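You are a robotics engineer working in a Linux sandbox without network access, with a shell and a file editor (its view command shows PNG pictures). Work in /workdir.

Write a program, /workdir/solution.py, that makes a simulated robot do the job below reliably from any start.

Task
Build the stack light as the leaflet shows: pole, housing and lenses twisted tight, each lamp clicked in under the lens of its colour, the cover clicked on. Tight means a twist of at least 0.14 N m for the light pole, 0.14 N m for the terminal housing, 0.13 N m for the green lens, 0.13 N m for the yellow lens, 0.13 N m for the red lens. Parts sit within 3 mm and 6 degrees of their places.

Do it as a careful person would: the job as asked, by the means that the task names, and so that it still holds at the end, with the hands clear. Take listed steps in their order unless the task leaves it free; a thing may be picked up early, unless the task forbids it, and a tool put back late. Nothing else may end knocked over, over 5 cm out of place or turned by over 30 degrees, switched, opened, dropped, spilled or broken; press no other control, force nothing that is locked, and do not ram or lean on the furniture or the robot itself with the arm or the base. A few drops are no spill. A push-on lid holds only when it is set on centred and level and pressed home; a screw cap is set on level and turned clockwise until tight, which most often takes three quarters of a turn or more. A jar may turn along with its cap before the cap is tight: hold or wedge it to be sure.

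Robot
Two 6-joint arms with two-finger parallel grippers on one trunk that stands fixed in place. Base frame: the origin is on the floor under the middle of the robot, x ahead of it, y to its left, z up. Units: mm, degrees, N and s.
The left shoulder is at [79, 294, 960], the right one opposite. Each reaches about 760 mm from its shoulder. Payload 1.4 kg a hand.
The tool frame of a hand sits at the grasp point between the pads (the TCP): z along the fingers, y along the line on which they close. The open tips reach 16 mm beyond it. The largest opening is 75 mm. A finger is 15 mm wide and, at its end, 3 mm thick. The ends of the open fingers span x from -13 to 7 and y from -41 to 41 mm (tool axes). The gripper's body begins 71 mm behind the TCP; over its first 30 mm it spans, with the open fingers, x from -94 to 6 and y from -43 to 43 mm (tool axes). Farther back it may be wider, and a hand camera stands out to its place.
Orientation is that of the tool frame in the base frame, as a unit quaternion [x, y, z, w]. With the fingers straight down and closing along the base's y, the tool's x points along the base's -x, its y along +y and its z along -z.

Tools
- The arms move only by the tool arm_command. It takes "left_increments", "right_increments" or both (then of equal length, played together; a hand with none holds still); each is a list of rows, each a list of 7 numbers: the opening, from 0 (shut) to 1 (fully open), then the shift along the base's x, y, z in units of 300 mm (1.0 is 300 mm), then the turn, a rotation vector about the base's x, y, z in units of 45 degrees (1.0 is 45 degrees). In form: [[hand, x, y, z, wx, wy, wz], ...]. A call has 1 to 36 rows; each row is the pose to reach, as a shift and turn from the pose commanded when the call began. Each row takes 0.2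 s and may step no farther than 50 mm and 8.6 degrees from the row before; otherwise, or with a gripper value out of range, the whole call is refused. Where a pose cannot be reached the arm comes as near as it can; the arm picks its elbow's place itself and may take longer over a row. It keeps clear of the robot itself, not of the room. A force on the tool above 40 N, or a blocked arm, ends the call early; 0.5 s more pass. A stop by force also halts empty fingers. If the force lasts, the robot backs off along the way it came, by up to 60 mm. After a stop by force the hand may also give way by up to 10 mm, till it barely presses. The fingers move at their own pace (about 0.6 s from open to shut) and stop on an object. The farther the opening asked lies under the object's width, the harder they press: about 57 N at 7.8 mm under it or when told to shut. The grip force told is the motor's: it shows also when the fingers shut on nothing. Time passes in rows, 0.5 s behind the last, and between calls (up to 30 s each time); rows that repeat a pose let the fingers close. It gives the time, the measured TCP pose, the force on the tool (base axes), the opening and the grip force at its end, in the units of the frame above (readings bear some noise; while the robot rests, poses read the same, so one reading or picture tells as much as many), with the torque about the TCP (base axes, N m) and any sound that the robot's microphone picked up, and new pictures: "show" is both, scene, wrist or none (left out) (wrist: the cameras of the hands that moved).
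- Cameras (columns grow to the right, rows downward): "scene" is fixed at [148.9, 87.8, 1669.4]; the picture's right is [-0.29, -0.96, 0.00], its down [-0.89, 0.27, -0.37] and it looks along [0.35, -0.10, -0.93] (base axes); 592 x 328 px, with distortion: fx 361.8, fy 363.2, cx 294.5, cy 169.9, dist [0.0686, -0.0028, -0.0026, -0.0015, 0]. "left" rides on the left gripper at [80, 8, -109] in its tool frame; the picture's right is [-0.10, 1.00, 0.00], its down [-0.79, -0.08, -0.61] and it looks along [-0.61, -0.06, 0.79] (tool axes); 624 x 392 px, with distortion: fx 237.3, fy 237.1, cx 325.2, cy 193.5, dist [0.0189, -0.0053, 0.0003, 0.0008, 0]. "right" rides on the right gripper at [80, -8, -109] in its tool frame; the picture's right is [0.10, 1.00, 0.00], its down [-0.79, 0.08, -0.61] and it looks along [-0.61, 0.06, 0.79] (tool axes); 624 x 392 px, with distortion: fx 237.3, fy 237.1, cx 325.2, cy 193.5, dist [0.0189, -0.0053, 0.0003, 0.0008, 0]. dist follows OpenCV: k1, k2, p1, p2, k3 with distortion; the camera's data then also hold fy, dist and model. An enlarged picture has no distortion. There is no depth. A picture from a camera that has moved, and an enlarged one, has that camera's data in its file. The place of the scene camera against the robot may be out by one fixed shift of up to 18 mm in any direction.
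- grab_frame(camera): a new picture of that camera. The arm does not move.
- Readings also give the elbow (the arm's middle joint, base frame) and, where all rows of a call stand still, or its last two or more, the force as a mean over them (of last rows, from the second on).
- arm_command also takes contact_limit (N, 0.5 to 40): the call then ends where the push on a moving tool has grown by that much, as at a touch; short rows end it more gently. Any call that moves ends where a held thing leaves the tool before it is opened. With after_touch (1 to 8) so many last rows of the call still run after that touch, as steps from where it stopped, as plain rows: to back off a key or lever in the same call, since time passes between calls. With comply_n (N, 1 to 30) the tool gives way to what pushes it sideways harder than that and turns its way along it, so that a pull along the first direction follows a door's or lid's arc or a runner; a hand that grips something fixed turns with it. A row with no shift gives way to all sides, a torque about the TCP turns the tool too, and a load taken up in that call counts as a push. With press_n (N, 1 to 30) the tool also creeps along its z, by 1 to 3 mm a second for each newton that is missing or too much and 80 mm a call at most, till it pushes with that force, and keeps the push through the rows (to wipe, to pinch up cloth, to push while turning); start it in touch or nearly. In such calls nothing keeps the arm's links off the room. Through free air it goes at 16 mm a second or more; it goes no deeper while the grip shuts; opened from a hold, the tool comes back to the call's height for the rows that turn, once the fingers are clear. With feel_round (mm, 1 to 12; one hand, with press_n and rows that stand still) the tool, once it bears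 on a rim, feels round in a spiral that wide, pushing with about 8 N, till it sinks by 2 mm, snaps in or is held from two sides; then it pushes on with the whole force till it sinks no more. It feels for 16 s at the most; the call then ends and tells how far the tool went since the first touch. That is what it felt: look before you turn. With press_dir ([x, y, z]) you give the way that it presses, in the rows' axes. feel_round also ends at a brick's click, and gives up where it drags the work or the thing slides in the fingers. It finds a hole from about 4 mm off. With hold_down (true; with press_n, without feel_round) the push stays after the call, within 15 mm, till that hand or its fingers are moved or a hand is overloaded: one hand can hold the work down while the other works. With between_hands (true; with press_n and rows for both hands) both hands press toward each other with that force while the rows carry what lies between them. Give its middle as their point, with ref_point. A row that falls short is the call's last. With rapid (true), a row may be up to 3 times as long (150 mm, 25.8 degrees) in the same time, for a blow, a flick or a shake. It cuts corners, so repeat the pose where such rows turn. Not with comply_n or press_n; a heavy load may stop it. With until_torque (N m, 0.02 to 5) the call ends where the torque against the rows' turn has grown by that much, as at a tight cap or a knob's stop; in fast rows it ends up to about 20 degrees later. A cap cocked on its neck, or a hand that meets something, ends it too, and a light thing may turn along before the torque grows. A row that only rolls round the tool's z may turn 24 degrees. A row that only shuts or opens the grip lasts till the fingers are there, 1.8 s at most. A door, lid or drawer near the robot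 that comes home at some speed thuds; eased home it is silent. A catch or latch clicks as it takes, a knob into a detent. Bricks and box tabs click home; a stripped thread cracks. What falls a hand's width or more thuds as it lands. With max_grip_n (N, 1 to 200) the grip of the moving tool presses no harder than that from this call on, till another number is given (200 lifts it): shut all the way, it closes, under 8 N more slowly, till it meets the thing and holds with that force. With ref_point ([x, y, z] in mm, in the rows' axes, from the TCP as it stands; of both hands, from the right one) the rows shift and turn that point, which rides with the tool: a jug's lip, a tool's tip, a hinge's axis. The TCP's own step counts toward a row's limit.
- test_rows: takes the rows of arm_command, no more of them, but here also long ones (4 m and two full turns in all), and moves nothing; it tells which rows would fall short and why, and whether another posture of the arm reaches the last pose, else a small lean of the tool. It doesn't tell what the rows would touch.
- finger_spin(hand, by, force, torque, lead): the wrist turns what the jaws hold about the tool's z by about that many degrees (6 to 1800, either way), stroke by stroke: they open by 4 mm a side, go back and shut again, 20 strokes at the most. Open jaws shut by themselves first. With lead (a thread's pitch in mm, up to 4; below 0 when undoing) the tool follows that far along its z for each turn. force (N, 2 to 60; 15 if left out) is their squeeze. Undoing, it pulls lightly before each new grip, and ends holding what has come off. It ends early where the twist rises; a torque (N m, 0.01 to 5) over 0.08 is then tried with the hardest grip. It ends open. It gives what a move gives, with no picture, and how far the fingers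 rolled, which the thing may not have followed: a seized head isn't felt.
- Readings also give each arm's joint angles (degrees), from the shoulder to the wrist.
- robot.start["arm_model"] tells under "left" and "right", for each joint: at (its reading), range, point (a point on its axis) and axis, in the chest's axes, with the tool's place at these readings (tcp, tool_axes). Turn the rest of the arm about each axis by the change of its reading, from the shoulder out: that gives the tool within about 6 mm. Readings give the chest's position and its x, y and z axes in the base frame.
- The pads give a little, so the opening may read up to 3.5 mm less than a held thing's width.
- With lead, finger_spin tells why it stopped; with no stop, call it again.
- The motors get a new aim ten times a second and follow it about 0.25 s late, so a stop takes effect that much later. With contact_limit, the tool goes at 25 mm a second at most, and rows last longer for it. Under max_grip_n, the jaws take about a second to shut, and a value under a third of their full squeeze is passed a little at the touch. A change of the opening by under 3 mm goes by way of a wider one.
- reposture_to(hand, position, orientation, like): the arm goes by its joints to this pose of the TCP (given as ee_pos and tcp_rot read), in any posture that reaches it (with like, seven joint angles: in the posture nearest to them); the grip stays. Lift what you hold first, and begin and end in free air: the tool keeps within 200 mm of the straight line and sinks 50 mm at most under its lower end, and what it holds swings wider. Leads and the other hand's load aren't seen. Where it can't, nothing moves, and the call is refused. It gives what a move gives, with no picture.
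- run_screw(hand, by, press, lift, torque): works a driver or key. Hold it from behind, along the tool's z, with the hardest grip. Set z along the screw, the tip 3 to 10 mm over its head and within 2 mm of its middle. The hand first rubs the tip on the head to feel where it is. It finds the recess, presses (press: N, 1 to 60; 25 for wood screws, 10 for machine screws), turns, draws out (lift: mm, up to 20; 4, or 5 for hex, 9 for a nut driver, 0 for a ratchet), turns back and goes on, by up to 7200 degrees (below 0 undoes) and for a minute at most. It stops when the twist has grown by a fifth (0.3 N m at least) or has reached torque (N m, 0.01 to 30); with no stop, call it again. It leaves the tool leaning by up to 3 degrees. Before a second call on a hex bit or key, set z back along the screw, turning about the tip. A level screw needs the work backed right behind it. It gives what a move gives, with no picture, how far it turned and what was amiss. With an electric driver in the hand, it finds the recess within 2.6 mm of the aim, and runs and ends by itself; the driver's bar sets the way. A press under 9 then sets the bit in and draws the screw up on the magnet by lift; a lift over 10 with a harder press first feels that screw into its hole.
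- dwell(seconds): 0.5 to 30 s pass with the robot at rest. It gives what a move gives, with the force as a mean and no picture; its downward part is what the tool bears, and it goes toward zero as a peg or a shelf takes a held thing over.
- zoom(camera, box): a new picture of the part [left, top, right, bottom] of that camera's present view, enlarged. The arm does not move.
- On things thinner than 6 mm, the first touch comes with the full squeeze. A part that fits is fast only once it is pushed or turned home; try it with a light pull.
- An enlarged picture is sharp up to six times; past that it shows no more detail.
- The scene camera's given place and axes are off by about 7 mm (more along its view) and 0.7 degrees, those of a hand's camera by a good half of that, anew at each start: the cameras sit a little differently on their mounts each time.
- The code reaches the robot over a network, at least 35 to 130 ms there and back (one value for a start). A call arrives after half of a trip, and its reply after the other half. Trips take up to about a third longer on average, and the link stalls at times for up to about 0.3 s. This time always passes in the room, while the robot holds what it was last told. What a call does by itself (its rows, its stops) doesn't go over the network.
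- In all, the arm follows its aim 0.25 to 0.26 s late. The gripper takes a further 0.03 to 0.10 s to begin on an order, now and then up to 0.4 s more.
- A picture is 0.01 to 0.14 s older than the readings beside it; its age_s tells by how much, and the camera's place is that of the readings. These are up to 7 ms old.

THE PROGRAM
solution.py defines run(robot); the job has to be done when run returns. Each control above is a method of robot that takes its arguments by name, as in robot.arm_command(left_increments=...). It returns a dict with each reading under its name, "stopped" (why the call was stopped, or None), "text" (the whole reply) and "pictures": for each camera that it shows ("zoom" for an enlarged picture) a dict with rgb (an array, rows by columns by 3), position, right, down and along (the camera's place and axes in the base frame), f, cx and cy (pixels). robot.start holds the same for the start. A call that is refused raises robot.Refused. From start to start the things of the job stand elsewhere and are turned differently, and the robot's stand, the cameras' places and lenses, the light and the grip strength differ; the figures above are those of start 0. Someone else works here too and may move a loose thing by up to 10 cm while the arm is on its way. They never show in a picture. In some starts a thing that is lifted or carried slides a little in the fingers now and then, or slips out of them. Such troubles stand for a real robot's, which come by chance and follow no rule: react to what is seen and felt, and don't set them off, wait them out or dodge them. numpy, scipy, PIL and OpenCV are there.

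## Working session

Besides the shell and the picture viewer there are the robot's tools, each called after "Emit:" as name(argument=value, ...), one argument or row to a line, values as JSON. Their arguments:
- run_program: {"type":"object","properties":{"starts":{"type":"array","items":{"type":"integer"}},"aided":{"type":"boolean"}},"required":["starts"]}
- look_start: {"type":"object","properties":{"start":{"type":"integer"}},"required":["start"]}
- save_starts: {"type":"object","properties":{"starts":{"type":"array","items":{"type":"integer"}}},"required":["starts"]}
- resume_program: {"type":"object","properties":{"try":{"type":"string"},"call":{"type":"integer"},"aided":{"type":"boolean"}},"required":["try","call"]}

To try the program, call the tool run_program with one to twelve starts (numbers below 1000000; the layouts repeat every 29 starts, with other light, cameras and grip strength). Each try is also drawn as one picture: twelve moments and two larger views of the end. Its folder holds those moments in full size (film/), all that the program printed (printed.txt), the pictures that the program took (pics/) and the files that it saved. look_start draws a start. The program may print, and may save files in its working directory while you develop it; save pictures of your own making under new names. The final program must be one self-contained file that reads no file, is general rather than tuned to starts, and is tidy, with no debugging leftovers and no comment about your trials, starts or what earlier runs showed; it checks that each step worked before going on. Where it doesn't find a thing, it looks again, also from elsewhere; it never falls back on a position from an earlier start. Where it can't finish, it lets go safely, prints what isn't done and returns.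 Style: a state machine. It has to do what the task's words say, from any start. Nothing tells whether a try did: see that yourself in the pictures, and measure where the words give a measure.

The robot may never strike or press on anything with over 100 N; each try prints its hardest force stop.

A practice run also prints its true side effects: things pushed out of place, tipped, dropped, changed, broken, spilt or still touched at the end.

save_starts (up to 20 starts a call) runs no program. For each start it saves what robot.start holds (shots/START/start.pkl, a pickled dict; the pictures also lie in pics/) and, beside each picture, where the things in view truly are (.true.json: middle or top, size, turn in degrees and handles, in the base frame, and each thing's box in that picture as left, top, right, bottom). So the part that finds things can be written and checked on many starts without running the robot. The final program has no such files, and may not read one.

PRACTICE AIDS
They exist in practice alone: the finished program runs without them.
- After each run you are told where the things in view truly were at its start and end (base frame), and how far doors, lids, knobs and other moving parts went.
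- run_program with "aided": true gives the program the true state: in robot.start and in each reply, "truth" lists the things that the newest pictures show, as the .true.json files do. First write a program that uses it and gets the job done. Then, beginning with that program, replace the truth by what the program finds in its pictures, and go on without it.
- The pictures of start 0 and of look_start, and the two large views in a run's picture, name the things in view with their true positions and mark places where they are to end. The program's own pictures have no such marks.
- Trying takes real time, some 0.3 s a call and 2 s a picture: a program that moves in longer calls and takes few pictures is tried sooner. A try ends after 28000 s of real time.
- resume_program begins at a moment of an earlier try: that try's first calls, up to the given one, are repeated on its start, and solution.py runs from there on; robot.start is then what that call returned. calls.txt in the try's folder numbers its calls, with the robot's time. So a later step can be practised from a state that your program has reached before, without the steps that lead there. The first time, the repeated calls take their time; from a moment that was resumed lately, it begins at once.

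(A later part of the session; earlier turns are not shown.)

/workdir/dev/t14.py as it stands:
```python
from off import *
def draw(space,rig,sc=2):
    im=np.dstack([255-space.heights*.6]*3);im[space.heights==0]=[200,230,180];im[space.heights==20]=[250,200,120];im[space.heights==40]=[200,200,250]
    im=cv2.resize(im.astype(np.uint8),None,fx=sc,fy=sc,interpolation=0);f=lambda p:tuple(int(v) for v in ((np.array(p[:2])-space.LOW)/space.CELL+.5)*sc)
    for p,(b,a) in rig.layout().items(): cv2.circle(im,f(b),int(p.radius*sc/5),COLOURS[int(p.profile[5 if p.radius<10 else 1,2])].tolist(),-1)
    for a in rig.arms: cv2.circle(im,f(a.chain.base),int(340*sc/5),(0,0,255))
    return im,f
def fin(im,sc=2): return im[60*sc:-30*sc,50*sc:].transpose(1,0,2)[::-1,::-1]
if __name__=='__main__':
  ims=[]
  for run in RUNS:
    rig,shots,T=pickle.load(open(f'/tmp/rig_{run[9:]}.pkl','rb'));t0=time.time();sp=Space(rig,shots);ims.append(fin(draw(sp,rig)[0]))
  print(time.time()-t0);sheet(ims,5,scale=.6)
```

```bash
cd /workdir; cat src/e_rig.py src/f_space.py
```

```text
Sighting = namedtuple("Sighting", "score shot part pixel radius middle")


def best_claim(sightings, tolerance):
    """The strongest set of sightings of one part that agree within tolerance degrees, and its strength."""
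    middles = np.array([each.middle for each in sightings])
    eyes = np.array([each.shot.arm.camera()[:3, 3] for each in sightings])
    best = [], 0
    for first in sightings:
        angles = np.degrees(np.linalg.norm(unit(first.middle - eyes) - unit(middles - eyes), axis=1)) / tolerance
        votes = sorted(((each.score * (1 - angle ** 2 / 2), each) for each, angle in zip(sightings, angles)
                        if each.part is first.part and angle < 1), key=lambda vote: -vote[0])
        strength = sum(weight * 0.85 ** k for k, (weight, _) in enumerate(votes))
        if strength > best[1] and len({each.shot for _, each in votes}) > 1:
            best = [each for _, each in votes], strength
    return best


class Shot:
    """A picture from a hand's camera, with the arms as they stood when it was taken."""

    def __init__(self, arm, picture):
        self.arm, self.other = copy.copy(arm), copy.copy(arm.rig.other(arm))
        self.view = View.of(picture, arm.gains)

    def scene(self, layout=None):
        """Both grippers and the parts of a layout, in the camera's frame."""
        back = inverse(self.arm.camera())
        return Scene([self.solid(part, *place) for part, place in (layout or {}).items()],
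                     [apply(back @ arm.tool(), hull) for arm in (self.arm, self.other) for hull in hand_hulls(arm.opening)])

    def solid(self, part, base, axis):
        """A part at this place, in the camera's frame."""
        back = inverse(self.arm.camera())
        return part.profile, apply(back, base), back[:3, :3] @ axis

    def pixels(self, points):
        local = apply(inverse(self.arm.camera()), points)
        return self.view.pixels(np.maximum(local, [-np.inf, -np.inf, 1]))

    def ground(self, pixels, height):
        """Where the rays of pixels come down to a height over the table, and their depth there."""
        camera = self.arm.camera()
        rays = self.view.rays(pixels) @ camera[:3, :3].T
        depth = (TABLE_Z + height - camera[2, 3]) / np.minimum(rays[..., 2], -1e-3)
        return camera[:3, 3] + rays * depth[..., None], depth

    def materials(self):
        materials = self.view.materials()
        materials[self.scene().mask(self.view) | ~self.view.contains(lattice((0, 0), self.view.size), 1)] = HIDDEN
        return materials

    def likeness(self, part, base, axis, reach):
        """How much the picture looks like the part standing free near this place, and the shift in pixels to there."""
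        solid = self.solid(part, base, axis)
        rim = self.view.pixels(contours(*solid, 4)[0])
        if not self.view.contains(rim, -30).all():
            return 0, np.zeros(2)
        low, high = (rim.min(0) - 7).astype(int), (rim.max(0) + 8).astype(int)
        drawn = Scene([solid], []).cast(self.view.rays(lattice(low, high)))[1]
        seen = sample(self.materials, lattice(low - reach, high + reach), cv2.INTER_NEAREST)

        def share(zone, materials):
            hits = cv2.matchTemplate(np.float32(np.isin(seen, materials)), np.float32(zone), cv2.TM_CCORR)
            return np.clip(hits / max(zone.sum(), 1), 0, 1)

        inside = drawn != TABLE
        main = [material for material in (BLACK, STEEL, *TINTS.values()) if (drawn == material).sum() > 0.15 * inside.sum()]
        body = np.isin(drawn, main)
        score = (share(grown(inside, 6) & ~grown(inside, 2), [TABLE]) ** 0.7 * share(body & ~grown(body, -3), main)
                 * (1 - share(grown(inside, 3) & ~grown(inside, 1), main + list(TINTS.values()))) ** 2)
        for material in main:
            score *= share(drawn == material, [material])
        return score.max(), np.array(np.unravel_index(score.argmax(), score.shape)[::-1]) - reach

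    def sightings(self, part):
        """Where the picture seems to show the part on the table."""
        shades = [part.profile[1, 2] if part.radius > 10 else part.profile[-1, 2]] + [BLACK] * int(part.radius > 20)
        thickness = inset(grown(grown(np.isin(self.materials, shades), 1), -1))
        rows, columns = np.nonzero((thickness > 1) & (thickness == cv2.dilate(thickness, np.ones((9, 9)))))
        peaks, thickness = np.c_[columns, rows], thickness[rows, columns]
        radii = part.radius * self.view.focal / self.ground(peaks, part.height / 2)[1]
        tried, found = [], []
        for k in np.argsort(-thickness):
            pixel, radius = peaks[k], radii[k]
            if (0.3 < thickness[k] / radius < 1.6 and radius > part.radius * self.view.focal / 800
                    and all(apart(pixel, other) > 0.7 * radius for other in tried)):
                tried.append(pixel)
                for reach in (int(radius) + 4, 3):
                    middle = self.ground(pixel, part.height / 2)[0]
                    score, shift = self.likeness(part, middle - UP * part.height / 2, UP, reach)
                    pixel = pixel + shift
                    if score < 0.12:
                        break
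                else:
                    found = [each for each in found if apart(each.pixel, pixel) > radius / 2]
                    found.append(Sighting(score, self, part, pixel, radius, self.ground(pixel, part.height / 2)[0]))
        return found


def trace(*args): pass


class Rig:
    """The robot together with all that is known of it and of the parts."""

    def __init__(self, robot):
        self.robot, self.belief, self.parts = robot, Belief(), kit()
        self.arms = [Arm(self, hand) for hand in SIDE]

    def call(self, control, **arguments):
        reply = getattr(self.robot, control)(**arguments)
        if "left_ee_pos" in reply:
            for arm in self.arms:
                arm.read(reply)
        return reply

    def other(self, arm):
        return self.arms[arm is self.arms[0]]

    def frame(self, holder):
        """The frame in which a holder keeps its part."""
        if holder is None:
            return np.eye(4)
        if isinstance(holder, Arm):
            return holder.tool()
        base, axis = self.place(holder)
        return pose(rot(np.degrees([-axis[1], axis[0], 0])), base)

    def place(self, part):
        """The middle of a part's underside, and its axis."""
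        frame, state = self.frame(part.holder), self.belief[part]
        return apply(frame, state[:3]), frame[:3, :3] @ unit(state[3:])

    def layout(self):
        """The places of the parts that are neither missing nor in a hand."""
        return {part: self.place(part) for part in self.parts if part.found and not isinstance(part.holder, Arm)}

    def put(self, part, holder, base, axis, spread, lean):
        """Believe the part to be here, within spread mm along the holder's axes and lean degrees."""
        back = inverse(self.frame(holder))
        part.found, part.holder = True, holder
        self.belief.reset(part, np.r_[apply(back, base), back[:3, :3] @ axis], np.zeros(6))
        self.doubt(part, spread, lean)

    def doubt(self, part, spread, lean=0.0):
        self.belief.loosen(part, np.r_[spread, np.radians([lean] * 3)])

    def shoot(self, arm, points=None):
        """A new picture from a hand's camera, enlarged around some points if they are given."""
        if points is not None:
            whole = self.robot.start["pictures"][arm.hand]
            size = np.array(whole["rgb"].shape[1::-1])
            local = apply(inverse(arm.camera()), points)
            pixels = local[:, :2] / np.maximum(local[:, 2:], 1) * whole["f"] + [whole["cx"], whole["cy"]]
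            half = size * max(((np.ptp(pixels, axis=0) + 16) / size).max(), 1 / 6) / 2
            if half[0] < 0.4 * size[0]:
                middle = np.clip((pixels.min(0) + pixels.max(0)) / 2, half, size - half)
                corners = [int(round(v)) for v in np.r_[middle - half, middle + half]]
                return Shot(arm, self.call("zoom", camera=arm.hand, box=corners)["pictures"]["zoom"])
        return Shot(arm, self.call("grab_frame", camera=arm.hand)["pictures"][arm.hand])

    def balance(self, shots):
        """Find the gains that give the table one colour in both cameras, and apply them to these shots."""
        spots = box(range(350, 651, 20), range(-200, 201, 20), [TABLE_Z])
        for arm in self.arms:
            own, colours = [shot for shot in shots if shot.arm.hand == arm.hand], []
            for shot in own:
                pixels = shot.pixels(spots)
                free = shot.view.contains(pixels) & (shot.scene().cast(shot.view.rays(pixels))[1] == TABLE)
                colours += list(sample(shot.view.rgb, pixels[None])[0][free])
            colour = np.median(colours, axis=0)
            for _ in range(3):
                off = np.linalg.norm((tones(colours) - tones(colour)) * [0.3, 1, 1], axis=1)
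                colour = np.mean(np.array(colours)[off <= np.median(off)], axis=0)
            arm.gains = COLOURS[TABLE] / colour
            for shot in own:
                shot.view = View(shot.view.rgb * arm.gains, shot.view.focal, shot.view.centre)

    def locate(self, shots, tolerance):
        """Find the missing parts where several shots agree within tolerance degrees, and learn from that."""
        sightings = [each for part in self.parts if not part.found for shot in shots for each in shot.sightings(part)
                     if shot.scene(self.layout()).cast(shot.view.rays(each.pixel))[1] == TABLE]
        accepted = []
        while sightings:
            claim, strength = best_claim(sightings, tolerance)
            if strength < 0.6:
                break
            part = claim[0].part
            trace('claim', claim, strength, sightings, tolerance)
            self.put(part, None, claim[0].middle - UP * part.height / 2, UP, [40, 40, 0.05], 0.05)
            accepted += claim
            sightings = [each for each in sightings if each.part is not part and not any(
                each.shot is used.shot and apart(each.pixel, used.pixel) < 1.2 * used.radius for used in claim)]

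        def misses():
            return np.ravel([(each.shot.pixels(self.place(each.part)[0] + UP * each.part.height / 2) - each.pixel) / 2
                             for each in accepted])

        if accepted:
            self.belief.learn(misses)
            for shot in shots:
                shot.arm.unsettle(0.0)
                self.observe(shot)
                shot.arm.unsettle(0.0)

    def observe(self, shot):
        """Fit the known parts to a picture and learn from it; returns how well each part in sight matched (0 to 1)."""
        parts, scene = [part for part in self.parts if part.found], shot.scene()
        for arm in self.arms:
            arm.unsettle(0.99)

        def state():
            back = inverse(shot.arm.camera())
            return np.ravel([(apply(back, base), back[:3, :3] @ axis) for base, axis in map(self.place, parts)])

        def outline(view):
            scene.solids = [(part.profile, *at) for part, at in zip(parts, state().reshape(-1, 2, 3))]
            found = {}
            for k, solid in enumerate(scene.solids):
                edges = scene.edges(view, solid)
                if len(edges) >= 10:
                    slopes, lever, axis = edges.slopes(), edges.points - solid[1], solid[2]
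                    found[k] = edges, np.c_[slopes, np.cross(np.cross(lever, slopes), axis)]
            return found

        scores = Fit(self.belief, state, outline).run(shot.view)
        trace('observe', shot, outline, parts, scores)
        return {parts[k]: score for k, score in scores.items()}

    def observe_fingers(self, shot):
        """Learn where the camera sits on the hand from the outline of the open fingers."""
        arm = shot.arm

        def outline(view):
            points, tangents = [], []
            for side in (-1, 1):
                corners = apply(inverse(arm.mount()), (FINGER_OUTLINE + [0, arm.opening / 2, 0]) * [1, side, 1])
                for a, b in zip(corners, corners[1:]):
                    count = 2 + int(np.linalg.norm(view.pixels(b) - view.pixels(a)) / 2.5)
                    points += list(np.linspace(a, b, 2 * count + 1)[1::2])
                    tangents += [side * (b - a)] * count
            edges = Edges(view, np.array(points), np.array(tangents))
            return {0: (edges, -np.c_[edges.slopes(), np.radians(np.cross(edges.points, edges.slopes()))])}

        return Fit(self.belief, lambda: self.belief[arm.hand, "mount"].copy(), outline).run(shot.view).get(0, 0)


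# ---------------------------------------------------------------- planning


class Space:
    """Where the table is bare, and how high the things stand that are no part of the kit."""
    CELL, LOW, HIGH = 5, np.array([-300, -900]), np.array([1000, 900])
    LEVELS = (0, 20, 40, 70, 110, 160, 220, 280)

    def __init__(self, rig, shots):
        self.cells = lattice(self.LOW, self.HIGH, self.CELL)
        heights = self.carve(shots, rig.layout())
        self.margins = inset(heights == 0) * self.CELL
        table = self.hull(self.margins > 10)
        reach = np.min([apart(self.cells, arm.chain.base) for arm in rig.arms], axis=0)
        before_table = self.hull(table | (reach < 420)) & ~table
        self.heights = np.minimum(heights, np.where(before_table, 40, np.maximum(40, 1.5 * (reach - 270))))
        self.distances = [np.maximum(inset(self.heights <= height) - 0.5, 0) * self.CELL for height in self.LEVELS[:-1]]

    def carve(self, shots, layout):
        """For each cell, the lowest level through which the table was seen."""
        pictures = []
        for shot in shots:
            picture = np.where(shot.materials == HIDDEN, HIDDEN, OTHER).astype(np.uint8)
            picture[grown(shot.scene(layout).mask(shot.view), 2) & ~grown(picture == HIDDEN, 3)] = BLACK
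            picture[grown(grown(shot.materials == TABLE, -2), 2)] = TABLE
            pictures.append(picture)
        heights = np.full(self.cells.shape[:2], self.LEVELS[-1])
        for height in self.LEVELS[-2::-1]:
            points = np.insert(self.cells, 2, TABLE_Z + height, axis=2)
            seen = np.array([sample(picture, shot.pixels(points), cv2.INTER_NEAREST) for shot, picture in zip(shots, pictures)])
            free = (seen == TABLE).sum(0) + 0.5 * (seen == BLACK).sum(0) > (seen == OTHER).sum(0)
            free |= (seen == TABLE).any(0) & (height > 0)
            for part, (base, _) in layout.items():
                free |= apart(self.cells, base) < part.radius + 8
            heights[grown(grown(grown(free, -2), 3), -1)] = height
        return heights

    @staticmethod
    def hull(mask):
        mask = mask.astype(np.uint8)
        return cv2.fillConvexPoly(mask, cv2.convexHull(cv2.findNonZero(mask)), 1) > 0

    def read(self, grid, points):
        index = np.clip(np.round((points[..., :2] - self.LOW) / self.CELL).astype(int), 0, np.array(grid.shape[::-1]) - 1)
        return grid[index[..., 1], index[..., 0]]

    def distance(self, points):
        """How far points are from the nearest foreign thing."""
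        return np.min([np.hypot(self.read(grid, points), np.maximum(points[..., 2] - TABLE_Z - top, 0))
                       for grid, top in zip(self.distances, self.LEVELS[1:])], axis=0)

    def spots(self, radius):
        """Places with this much bare table around them."""
        return np.insert(self.cells[::3, ::3][self.margins[::3, ::3] > radius], 2, TABLE_Z, axis=1).astype(float)
```

```bash
cd /workdir; cat src/g_plan.py; cat b.sh; cat dev/dbg.py; cat dev/off.py
```

```text
# Balls (x, y, z, radius) that fill a finger and the rest of a hand in tool axes, and the links at the rest angles.
FINGER_BALLS = np.array([(4, 1, 13, 3), (-5, 1, 13, 3)] + [(x, 2, 2, 3.5) for x in (5, -5, -15)]
                        + [(x, 3, -12, 4) for x in (5, -10, -26)] + [(x, 6, -28, 7) for x in (2, -18, -38)]
                        + [(x, 11, -50, 12) for x in (-2, -22, -42, -62)])
HAND_BALLS = np.array([(x, y, -76, 17) for x in (-84, -58, -32, -5) for y in (-46, -16, 16, 46)]
                      + [(-47, 0, z, 33) for z in (-110, -140)]
                      + [(-90, 0, -100, 16), (81, 0, -120, 21), (50, 0, -123, 10), (20, 0, -123, 10)])
LINK_BALLS = {2: [(x, 0, 1284, 42) for x in (130, 180, 230, 280)], 3: [(325, 0, 1284, 48), (399, 0, 1345, 45)],
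              4: [(399, 0, 1284, 38)]}
SHELF_EDGE, SHELF_TOP = 180, 865
CRUISE_Z = 1060  # clears all that stands on the table, the finished light included
HOVER = 70

Grasp = namedtuple("Grasp", "arm yaw tilt postures")
Transfer = namedtuple("Transfer", "part pick drop spot")
Stroke = namedtuple("Stroke", "arm tilt first last postures")


def grip_pose(part, base, yaw, tilt):
    """The tool pose that holds an upright part."""
    axes, beyond = attitude(yaw, tilt), min(part.height / 14, 3.5) * np.sin(np.radians(tilt))
    return pose(axes, base + UP * part.grip_height + level(yaw) * beyond - axes @ [min(tilt / 6, 5) - 1, 0, 15])


def polar_pose(arm, bearing, reach, z, yaw, tilt):
    """A tool pose relative to an arm's base; the yaw counts from the bearing."""
    return pose(attitude(bearing + yaw, tilt), arm.chain.base + level(bearing) * reach + UP * z)


def without(layout, *parts):
    return {part: place for part, place in layout.items() if part not in parts}


def cylinder_distance(points, base, axis, radius, height):
    along = (points - base) @ axis
    across = np.sqrt(np.maximum(np.square(points - base).sum(-1) - along ** 2, 0))
    return np.hypot(np.maximum(across - radius, 0), np.maximum(abs(along - height / 2) - height / 2, 0))


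class Planner:
    """Chooses the building site, grasps, places to set things down, lookouts and the ways between them."""

    def __init__(self, rig, space):
        self.rig, self.space, self.site = rig, space, None

    def balls(self, arm, postures, opening, load=None):
        """The centres of the balls that fill an arm and its load in each of some postures, and their radii."""
        frames, fingers = arm.stand() @ arm.chain.frames(np.array(postures)), FINGER_BALLS + [0, opening / 2, 0, 0]
        hand = [HAND_BALLS, fingers, fingers * [1, -1, 1, 1]]
        if load:
            base, axis = self.rig.belief[load].reshape(2, 3)
            hand.append(np.r_[base + axis * load.height / 2, np.hypot(load.radius, load.height / 2)])
        groups = [(frames[5] @ arm.chain.tool, np.vstack(hand))]
        groups += [(frames[link], np.add(balls, [0, arm.chain.base[1], 0, 0])) for link, balls in LINK_BALLS.items()]
        centres = [balls[:, :3] @ frame[:, :3, :3].swapaxes(1, 2) + frame[:, None, :3, 3] for frame, balls in groups]
        return np.concatenate(centres, axis=1), np.concatenate([balls[:, 3] for _, balls in groups])

    def distance(self, points, layout):
        """How far points are from the table, the robot's trunk, foreign things and the parts of a layout."""
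        gaps = [points[..., 2] - TABLE_Z + 10, self.space.distance(points),
                np.hypot(np.maximum(points[..., 0] - SHELF_EDGE, 0), np.maximum(points[..., 2] - SHELF_TOP, 0))]
        gaps += [cylinder_distance(points, arm.chain.base + UP * SHELF_TOP, UP, 75, 145) for arm in self.rig.arms]
        gaps += [cylinder_distance(points, *place, part.radius, part.height) for part, place in layout.items()]
        return np.min(gaps, axis=0)

    def clearance(self, arm, postures, layout, opening=FULL_OPENING, load=None, partner=None):
        """The free room around an arm in each of some postures; partner gives postures of the other arm."""
        centres, radii = self.balls(arm, postures, opening, load)
        gaps = self.distance(centres, layout)
        if partner is not None:
            others, sizes = self.balls(self.rig.other(arm), partner, FULL_OPENING)
            for each in others:
                gaps = np.minimum(gaps, (np.linalg.norm(centres[:, :, None] - each, axis=3) - sizes).min(2) - 25)
        return (gaps - radii).min(1)

    def route(self, arm, goal, load=None):
        """The postures through which an arm gets safely to a goal posture; None if there is no way."""
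        start, layout, partner = arm.posture(), self.rig.layout(), [self.rig.other(arm).posture()]
        ends = np.array([arm.tool(posture)[:3, 3] for posture in (start, goal)])
        bearings, reaches = [arm.bearing(end) for end in ends], np.clip(apart(ends, arm.chain.base), 300, 460)
        up, over, down = (arm.solve(polar_pose(arm, np.dot(bearings, mix), reaches @ mix, CRUISE_Z, 0, 38))
                          for mix in ([1, 0], [0.5, 0.5], [0, 1]))
        rise, sink = (arm.solve(shifted(arm.tool(posture), UP * 110)) for posture in (start, goal))
        best, best_slack = None, -np.inf
        for vias in ([], [sink], [rise], [rise, sink], [over], [up], [down], [up, sink], [rise, down], [up, down],
                     [rise, up, down], [up, down, sink], [rise, up, down, sink]):
            way = [start] + [via for via in vias if via is not None] + [goal]
            postures = np.vstack([np.linspace(a, b, 2 + int(abs(a - b).max() / 2.5)) for a, b in zip(way, way[1:])])
            room = self.clearance(arm, postures, layout, max(arm.opening, arm.grip), load, partner)
            track = arm.chain.forward(postures)[:, :3, 3]
            wanted = np.min([room[k] - 3 + 0.2 * np.linalg.norm(track - track[k], axis=1) for k in (0, -1)], axis=0)
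            slack = (room - np.clip(wanted, min(room[0], 3) - 3, 25)).min()
            if slack >= 0:
                return way[1:]
            if slack > best_slack and room.min() > min(room[0] - 3, 2):
                best, best_slack = way[1:], slack
        return best

    def grasp(self, arm, part, base, layout, tilts=(25, 33, 16, 41, 8, 48, 0, 54, 59)):
        """How an arm can come down on the part standing at base, or set it there; None if it cannot."""
        options = sorted((abs(tilt - 26) / 8 + abs(turn) / 25, tilt, turn) for tilt in tilts for turn in range(-96, 97, 12))
        best, best_merit = None, -np.inf
        for cost, tilt, turn in options:
            if 11 - cost <= best_merit:
                break
            yaw = arm.bearing(base) + turn
            tool, postures = grip_pose(part, base, yaw, tilt), []
            for lift in (0, HOVER / 2, HOVER):
                postures.append(arm.solve(shifted(tool, UP * lift), 2))
                if postures[-1] is None:
                    break
            else:
                room = self.clearance(arm, postures, without(layout, part), part.opening).min()
                if room > 3 and min(room, 11) - cost > best_merit:
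                    best, best_merit = Grasp(arm, yaw, tilt, postures), min(room, 11) - cost
        return best

    def grasps(self, part, layout):
        found = [self.grasp(arm, part, layout[part][0], layout) for arm in self.rig.arms]
        return sorted((grasp for grasp in found if grasp), key=lambda grasp: abs(grasp.tilt - 26))

    def stroke(self, part, base, layout):
        """The widest clockwise turn that a hand can give a part of the light in one grip."""
        for tilt, arm in itertools.product((0, 8, 16, 24), sorted(self.rig.arms, key=lambda arm: apart(arm.chain.base, base))):
            bearing, postures = arm.bearing(base), {}
            for way in (1, -1):
                for turn in range(0, 106 * way, 15 * way):
                    posture = arm.solve(grip_pose(part, base, bearing + turn, tilt), 2.5)
                    if posture is None or self.clearance(arm, [posture], without(layout, part), part.opening)[0] < 6:
                        break
                    postures[bearing + turn] = posture
            if len(postures) > 6:
                return Stroke(arm, tilt, max(postures), min(postures), list(postures.values()))
        return None

    def lookout(self, arm, target, across, partner):
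        """A posture from which an arm's camera sees a point, if possible at right angles to a heading."""
        layout, bearing = self.rig.layout(), arm.bearing(target)
        options = sorted((distance / 100 + rise / 25 + abs(turn) / 60 + 4 * (level(bearing + turn) @ level(across)) ** 2,
                          distance, rise, bearing + turn)
                         for distance in (250, 300, 360, 440, 540) for rise in (14, 25, 36) for turn in range(-60, 61, 15))
        for _, distance, rise, yaw in options:
            eye = target + distance * (np.sin(np.radians(rise)) * UP - np.cos(np.radians(rise)) * level(yaw))
            axes = attitude(yaw, 56 - rise)
            posture = arm.solve(pose(axes, eye - axes @ arm.mount()[:3, 3]), 3)
            if (posture is not None and self.space.distance(np.linspace(eye, target, 20)).min() > 10
                    and self.clearance(arm, [posture], layout, partner=partner)[0] > 22):
                return posture
        return None

    def seat(self, part):
        return self.site + UP * part.storey

    def future(self, part, layout):
        """The layout as it will be when the part's turn comes."""
        earlier = self.rig.parts[:self.rig.parts.index(part)]
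        return {**layout, **{each: (self.seat(each), UP) for each in earlier}}

    def loose(self):
        return [part for part in self.rig.parts if part.found and part.holder is None and not part.fast]

    def direct(self, part, layout):
        """A transfer that takes the part to its seat in one grip; None if there is none."""
        for arm in sorted(self.rig.arms, key=lambda arm: apart(arm.chain.base, self.site)):
            pick = self.grasp(arm, part, layout[part][0], layout)
            if pick and (pick.tilt <= 41 or not part.under):
                drop = self.grasp(arm, part, self.seat(part), layout, [pick.tilt])
                if drop:
                    return Transfer(part, pick, drop, None if part.under else self.site)
        return None

    def cut_off(self, part, layout):
        """Whether the light, grown to this part's turn, would itself bar the way to it."""
        return not self.grasps(part, self.future(part, {part: layout[part]}))

    def in_the_way(self, layout):
        foot = self.rig.parts[0]
        return [part for part in self.loose() if part is not foot
                and apart(layout[part][0], self.site) < foot.radius + part.radius + 18]

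    def workable(self):
        """What it costs to twist the lowest and the highest thread at the site; infinite if it can't be done."""
        threaded = [part for part in self.rig.parts if part.torque]
        strokes = [self.stroke(part, self.seat(part), {}) for part in (threaded[0], threaded[1], threaded[-1])]
        return sum(stroke.tilt / 5 + (210 + stroke.last - stroke.first) / 60 if stroke else np.inf for stroke in strokes)

    def choose_site(self):
        """Pick the place for the foot: near one arm, in sight of the other, with little to clear away."""
        foot, layout = self.rig.parts[0], self.rig.layout()
        spots = np.vstack([layout[foot][0], self.space.spots(foot.radius + 12)])
        near, far = np.sort([apart(spots, arm.chain.base) for arm in self.rig.arms], axis=0)
        costs = (np.maximum(abs(near - 315) - 20, 0) / 25 + np.maximum(abs(far - 560) - 80, 0) / 60
                 + np.maximum(80 - self.space.read(self.space.margins, spots), 0) / 15)
        for part, (base, _) in without(layout, foot).items():
            costs += np.clip((110 + part.radius - apart(spots, base)) / 40, 0, 1.2)
        costs[0] -= 1
        best, best_cost, tried = None, np.inf, []
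        for k in np.argsort(costs):
            if len(tried) < 30 and costs[k] < best_cost and all(apart(spots[k], other) > 25 for other in tried):
                self.site = spots[k]
                tried.append(self.site)
                cost = costs[k] + self.workable() + len(self.in_the_way(layout))
                if cost < best_cost:
                    cost += sum(self.cut_off(part, layout) for part in self.rig.parts[1:])
                if cost < best_cost:
                    best, best_cost = self.site, cost
        self.site = best

    def set_aside(self, part, layout, lanes=()):
        """A transfer of the part to a handier spot out of some grasps' lanes, or first of a part that hems it in."""
        picks = self.grasps(part, layout)
        if not picks:
            others = [each for each in self.loose() if each is not part]
            for lane in self.grasps(part, without(layout, *others)) if len(lanes) < 3 else []:
                for other in others:
                    if self.clearance(lane.arm, lane.postures, {other: layout[other]}, part.opening).min() <= 3:
                        transfer = self.set_aside(other, layout, lanes + (lane,))
                        if transfer:
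                            return transfer
            return None
        spots = self.space.spots(part.radius + 18)
        crowd = {**self.future(self.rig.parts[1], {}), **without(layout, part)}
        gaps = np.min([apart(spots, base) - other.radius for other, (base, _) in crowd.items()]
                      + [apart(spots, self.site) - (80 if part.under else 0)], axis=0) - part.radius
        reaches = np.array([apart(spots, arm.chain.base) for arm in self.rig.arms])
        costs = np.maximum(abs(reaches - 440) - 70, 0).sum(0) / 4 - np.minimum(gaps, 70)
        fallback, tried = None, [layout[part][0]]
        for spot in spots[gaps > 20][np.argsort(costs[gaps > 20])]:
            if len(tried) > 60 or apart(spot, tried).min() < 28 or any(
                    self.clearance(lane.arm, lane.postures, {part: (spot, UP)}).min()
                    < min(self.clearance(lane.arm, lane.postures, {}).min(), 15) for lane in lanes):
                continue
            tried.append(spot)
            for pick in picks:
                drop = self.grasp(pick.arm, part, spot, layout, [pick.tilt])
                then = self.future(part, {**layout, part: (spot, UP)})
                if drop and self.direct(part, then):
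                    return Transfer(part, pick, drop, spot)
                if drop and not fallback and self.grasps(part, then):
                    fallback = Transfer(part, pick, drop, spot)
        return fallback

    def next_transfer(self, part):
        """The next thing to carry so that the part gets to its seat; None if no way is found."""
        layout = self.rig.layout()
        first = self.in_the_way(layout) if not part.under else []
        for other in first + [each for each in self.loose() if each is not part and self.cut_off(each, layout)]:
            transfer = self.set_aside(other, layout)
            if transfer:
                return transfer
        return self.direct(part, layout) or self.set_aside(part, layout)
#!/bin/bash
# usage: b.sh exp/file.py ... -> development build
cd /workdir; cat src/[a-d]_*.py dev/dbg.py "$@" > solution.py; python3 -m py_compile solution.py
# development-only harness
import pickle, time, traceback
np.set_printoptions(precision=2,suppress=True,linewidth=220)
TN={'light foot':'foot','light pole':'pole','terminal housing':'housing','top cover':'cover'}
for _c in TINTS: TN[_c+' lens']=_c+' lens';TN[_c+' lamp insert']=_c+' lamp'
def short(n): return {'foot':'F','pole':'P','housing':'H','cover':'C'}.get(n) or (n[0].upper() if 'lens' in n else n[0])
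class Spy:
    def __init__(s,robot):
        s._r=robot;s.start=robot.start;s.Refused=robot.Refused;s.log=[('start',{},robot.start,None)];s.truth={};s.note(robot.start);s.t=0
    def note(s,r):
        for t in r.get('truth',[]):
            if t['name'] in TN: s.truth[TN[t['name']]]=t
    def __getattr__(s,name):
        def f(**k):
            r=getattr(s._r,name)(**k);s.log.append((name,k,r,None));s.note(r);s.t=r.get('time',s.t)
            ex=[l for l in r['text'].split('\n') if not l.startswith(('left_','right_','chest','time','taken','stops so')) and 'of its own' not in l and 'joints allow' not in l]
            if ex or r['stopped']: say('REPLY',r['stopped'],ex)
            return r
        return f
SPY=None;LOGF=None
def say(*a):
    print(len(SPY.log)-1,f'{SPY.t:.0f}s',*a,file=LOGF,flush=True)
def overlay(view,outl):
    im=view.rgb.copy()
    for k,(e,_) in outl.items():
        d,w=e.locate(2)
        for p,g in zip(e.pixels,(w>0)&(abs(d)<1)): cv2.circle(im,tuple(int(a) for a in p*16),9,(0,255,255) if g else (255,0,255),-1,cv2.LINE_AA,4)
    return im[::-1,::-1]
def trace(kind,*a):
    if kind=='observe':
        arm,view,outline,parts,scores=a
        say('obs',arm.hand,f'x{view.focal/237.3:.1f}',' '.join(f'{short(parts[k].name)}{s:.2f}' for k,s in scores.items()))
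        cv2.imwrite(f'o{len(SPY.log)-1:04d}.jpg',overlay(view,outline(view))[:,:,::-1],[1,92])
    else: say(kind,*a)
def run(robot):
    global SPY,LOGF
    SPY=Spy(robot);LOGF=open('log.txt','w');t0=time.time()
    try: main(SPY)
    except Exception: say(traceback.format_exc());print(traceback.format_exc()[-600:])
    finally:
        say('real',time.time()-t0,'cpu',time.process_time());pickle.dump(SPY.log,open('log.pkl','wb'))
import sys, types, io
class _P(pickle.Pickler):
    def persistent_id(s,o):
        if isinstance(o,Spy): return 'spy'
        if isinstance(o,type) and globals().get(o.__name__) is o and o.__module__==__name__: return 'c:'+o.__name__
class _U(pickle.Unpickler):
    def persistent_load(s,p): return SPY if p=='spy' else globals()[p[2:]]
def ckpt(obj,name):
    _P(open(f'ck_{name}.pkl','wb')).dump((obj,SPY.start,SPY.truth));say('CKPT',name)
def restore(run,name):
    obj,SPY.start,SPY.truth=_U(open(f'/workdir/runs/{run}/ck_{name}.pkl','rb')).load();return obj
import sys;sys.path.insert(0,'/workdir/dev')
import os;os.environ['OMP_NUM_THREADS']=os.environ['OPENBLAS_NUM_THREADS']='1'
from u import *
import time
for f in sorted(glob.glob('/workdir/src/[a-y]_*.py')): exec(compile(open(f).read(),f,'exec'))
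np.set_printoptions(precision=2,suppress=True,linewidth=200)
def short(p):
    n=getattr(p,'name',p);return {'light foot':'F','light pole':'P','terminal housing':'H','top cover':'C'}.get(n) or (n[0].upper() if 'lens' in n else n[0])
class Fake:
    def __init__(s,log): s.start=log[0][2]
def replay(log,rig):
    for k,(n,a,r,_) in enumerate(log):
        if k and 'left_ee_pos' in r:
            for arm in rig.arms: arm.read(r)
        for cam,p in r['pictures'].items():
            h=a.get('camera',cam)
            if h in SIDE: yield k,Shot(rig.arms[h=='right'],p)
def truth(log):
    T={}
    for l in log:
        for t in l[2].get('truth',[]): T[t['name'].replace(' insert','')]=t
    return T
RUNS=['016_start0']+[f'017_start{s}' for s in (1,3,7,10,18,20,21,25,28)]
```

```bash
cd /workdir; ls exp dev runs; wc -l exp/*; cat exp/e9.py 2>/dev/null | head -150
```

```text
dev:
cal1.pkl
cal1.py
cal2.py
cal3.pkl
cal3.py
cal4.py
cams.pkl
dbg.py
fing.py
fing2.py
kin0.py
lay.py
lay2.py
off.py
ov.py
prof.py
proj0.py
reach.py
sheet.py
sheet0.png
sheet1.png
sheet2.png
sv.pkl
t1.py
t10.py
t11.py
t12.py
t13.py
t14.py
t15.py
t16.py
t2.py
t3.py
t4.py
t5.py
t6.py
t7.py
t8.py
t9.py
u.py
v.png

exp:
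base.py
e1.py
e10.py
e11.py
e2.py
e3.py
e4.py
e5.py
e6.py
e7.py
e8.py
e9.py
h.py
vis0.py

runs:
002_start1
004_start1
005_start0
006_start0
006_start29
006_start58
007_start0
007_start29
008_start0
009_start0
010_start0
011_start0
012_start0
013_start0
014_start0
015_start0
016_start0
017_start1
017_start10
017_start14
017_start18
017_start20
017_start21
017_start25
017_start28
017_start3
017_start5
017_start7
018_start0
019_start0
019_start1
019_start3
   85 exp/base.py
   19 exp/e1.py
   11 exp/e10.py
   15 exp/e11.py
   25 exp/e2.py
   20 exp/e3.py
   20 exp/e4.py
   10 exp/e5.py
   28 exp/e6.py
   27 exp/e7.py
   20 exp/e8.py
   14 exp/e9.py
   76 exp/h.py
   96 exp/vis0.py
  466 total
def jmove(a,G):
    q=a.angles(G);n=3+int(abs(q-a.q).max()/6);a.follow([a.q+(q-a.q)*s for s in (1-np.cos(np.linspace(0,np.pi,n+1)[1:]))/2])
def polar(a,b,r,z,yaw,tilt):
    s=SIDE[a.hand];return pose(attitude(s*(b+yaw),tilt),a.chain.points[0]*[1,1,0]+level(s*b)*r+UP*z)
def main(robot):
    rig=Rig(robot);L,R=rig.arms['left'],rig.arms['right']
    say([a.tool()[:3,3] for a in(L,R)])
    jmove(R,polar(R,0,280,950,0,10))
    for a in(L,R):
        for v in[(-10,330,900,-60,0),(-10,380,910,0,30),(-35,430,900,10,35),(-50,300,900,0,-5),(-45,330,900,70,15),(0,280,950,0,10)]:
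            jmove(a,polar(a,*v));rig.picture(a)
    q0=L.q.copy();L.send([q0]*2)
    for d in list(np.arange(.6,2.3,.2))+list(np.arange(.4,-1.7,-.2)):
        L.send([q0+d*STICTION*[1.5,.8,1,1,1,1]]*2);say('ramp',L.aim-q0,L.q-q0)
```

```bash
cd /workdir; cat dev/t15.py dev/t8.py dev/u.py; cat exp/e11.py
```

```text
# dry run of the planner on surveyed layouts
from t14 import *
def go(pl,arm,q,load=None):
    r=pl.route(arm,q,load);arm.q=q-arm.error(arm.q,arm.load);arm.load=arm.loads(arm.q);arm.q=q-arm.error(arm.q,arm.load);return '!' if r is None else ''
def park(pl,a): return go(pl,a,a.solve(polar_pose(a,15*SIDE[a.hand],280,CRUISE_Z,0,30)))
def dry(rig,sp):
    pl=Planner(rig,sp);t0=time.time();pl.choose_site();im,f=draw(sp,rig)
    if pl.site is None: return 'NO SITE',fin(im)
    out=f'site {pl.site[:2].round()} w{pl.workable():.1f} {time.time()-t0:.0f}s ';cv2.circle(im,f(pl.site),18,(255,0,0),2)
    for p in rig.parts:
        for n in range(9):
            if not p.under and apart(rig.place(p)[0],pl.site)<15: p.fast=True
            if p.fast: break
            t=pl.next_transfer(p)
            if not t: return out+' STUCK '+short(p),fin(im)
            a=t.pick.arm;o=rig.other(a);b=rig.place(t.part)[0];out+=f' {short(t.part)}{"<>"[a.hand=="right"]}{t.pick.tilt}';out+=park(pl,o);a.grip=a.opening=t.part.opening;out+=go(pl,a,t.pick.postures[-1]);rig.put(t.part,a,b+UP*HOVER,UP,[1,1,1],1);a.grip=a.opening=t.part.width
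            out+=go(pl,a,t.drop.postures[-1],t.part);a.grip=a.opening=t.part.opening
            if t.spot is not None: rig.put(t.part,None,t.spot,UP,[1,1,1],1);out+='*';cv2.line(im,f(b),f(t.spot),(255,0,255))
            else:
                rig.put(p,p.under,pl.seat(p),UP,[1,1,1],1);p.fast=True;st=pl.stroke(p,pl.seat(p),rig.layout()) if p.torque else None
                if p.torque and (not st or st.tilt or st.first-st.last<200): out+=f'[{st and (st.tilt,round(st.first-st.last))}]'
                q=pl.lookout(o,pl.seat(p)+UP*15,t.drop.yaw,t.drop.postures+(st.postures if st and st.arm is a else []))
                if q is None: out+='NOLOOK'
                else:
                    out+=go(pl,o,q);v=pl.seat(p)-o.camera()[:3,3];ang=abs(wrap(2*(heading(v)-t.drop.yaw))/2)
                    if ang<50 or np.linalg.norm(v)>400: out+=f'({ang:.0f},{np.linalg.norm(v):.0f})'
        else: return out+' LOOP',fin(im)
    return out+f' {time.time()-t0:.0f}s',fin(im)
if __name__=='__main__':
  ims=[]
  for s in sys.argv[1:] or [r[9:] for r in RUNS]:
    rig,shots,T=pickle.load(open(f'/tmp/rig_{s}.pkl','rb'));out,im=dry(rig,Space(rig,shots));print(s,out);ims.append(im)
  sheet(ims,5,scale=.6)
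from off import *
import off
for run in sys.argv[1:] or RUNS:
    log=load(run)[:26];rig=Rig(Fake(log));T=truth(log);t0=time.time()
    shots=[s for k,s in replay(log,rig)];rig.balance(shots)
    fs=[rig.observe_fingers(s) for s in shots[::-1]]
    C={};SC=[]
    def tr(kind,*a):
        if kind=='claim':
            p=a[0][0].part;m=a[0][0].middle
            C[p]=(a[1],best_claim([s for s in a[2] if s.part is not p and apart(s.middle,m)<30],a[3])[1],best_claim([s for s in a[2] if s.part is p and all(apart(s.middle,T[q.name]['centre'])>50 for q in rig.parts)],a[3])[1])
        if kind=='observe': SC.extend(a[3].values())
    off.trace=tr
    rig.locate(shots,7)
    print(run[9:],*[short(p)+("%.1f/%.1f/%.1f:"%C[p]+f"{apart(rig.place(p)[0],T[p.name]['centre']):.0f}" if p.found else '--') for p in rig.parts],f'{time.time()-t0:.0f}s',f"{np.mean(SC):.2f}")
    rig.robot=None;pickle.dump((rig,shots,T),open(f'/tmp/rig_{run[9:]}.pkl','wb'))
import pickle, numpy as np, cv2, glob, json, sys
def load(run): return pickle.load(open(glob.glob(f'/workdir/runs/{run}/log.pkl')[0],'rb'))
def sheet(ims,n=3,name='/workdir/dev/v.png',scale=1,rgb=True):
    H=max(i.shape[0] for i in ims);W=max(i.shape[1] for i in ims)
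    ims=[np.pad(i,((0,H-i.shape[0]),(0,W-i.shape[1]),(0,0))) for i in ims]
    while len(ims)%n: ims.append(ims[0]*0)
    im=np.vstack([np.hstack(ims[i:i+n]) for i in range(0,len(ims),n)])
    if scale!=1: im=cv2.resize(im,None,fx=scale,fy=scale,interpolation=cv2.INTER_AREA if scale<1 else cv2.INTER_CUBIC)
    cv2.imwrite(name,im[:,:,::-1] if rgb else im)
def plot(series,title='',W=420,H=330,eq=False):
    im=np.full((H,W,3),255,np.uint8);P=np.vstack([np.c_[x,y] for x,y in series]);lo,hi=P.min(0),P.max(0);sp=hi-lo+1e-9
    if eq: sp=np.array([W-50,H-45])*max(sp/[W-50,H-45])
    f=lambda x,y:(int(40+(x-lo[0])/sp[0]*(W-50)),int(H-25-(y-lo[1])/sp[1]*(H-45)))
    for d in(0,1):
        st=10**np.floor(np.log10(sp[d]/2));st*=2 if sp[d]/st>9 else 1
        for v in np.arange(np.ceil(lo[d]/st),hi[d]/st+.01)*st:
            a,b=(f(v,lo[1]),f(v,hi[1])) if d==0 else (f(lo[0],v),f(hi[0],v))
            cv2.line(im,a,b,(220,220,220));cv2.putText(im,f'{v:.3g}',(a[0]-8,H-8) if d==0 else (2,a[1]+3),0,.35,(0,0,0))
    for (x,y),c in zip(series,[(0,0,255),(255,0,0),(0,160,0),(0,0,0),(200,0,200),(0,180,180)]*3):
        for p in zip(x,y): cv2.circle(im,f(*p),2,c,-1)
    cv2.putText(im,title,(45,14),0,.5,(0,0,0));return im
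def jmove(a,G):
    q=a.angles(G);n=3+int(abs(q-a.q).max()/6);a.follow([a.q+(q-a.q)*s for s in (1-np.cos(np.linspace(0,np.pi,n+1)[1:]))/2])
def polar(a,b,r,z,yaw,tilt):
    s=SIDE[a.hand];return pose(attitude(s*(b+yaw),tilt),a.chain.points[0]*[1,1,0]+level(s*b)*r+UP*z)
def main(robot):
    rig=Rig(robot);L,R=rig.arms['left'],rig.arms['right'];L.grip=R.grip=75
    jmove(R,polar(R,0,330,900,0,25));q0=R.q.copy();rng=np.random.default_rng(1)
    S=np.array([0.44,1.4,-1.07,1.2,1.02,0.9])
    def sq(a,b,n,m): return [s*(-1)**k for k,s in enumerate(np.linspace(a,b,n)) for _ in range(m)]
    sched={'8x2':sq(1.45,.6,8,2),'16x1':sq(2.2,.6,16,1),'10x1':sq(2,.7,10,1),'14x2':sq(1.4,.5,14,2),'28x1':sq(2,.6,28,1)}
    res={k:[] for k in sched}
    for i in range(9):
        for k,s in sched.items():
            q=q0+rng.uniform(-.7,.7,6);R.send([q+S*v for v in s]+[q]);res[k].append(R.q-q)
    for k,v in res.items(): say(k,np.mean(v,0),np.std(v,0))
```

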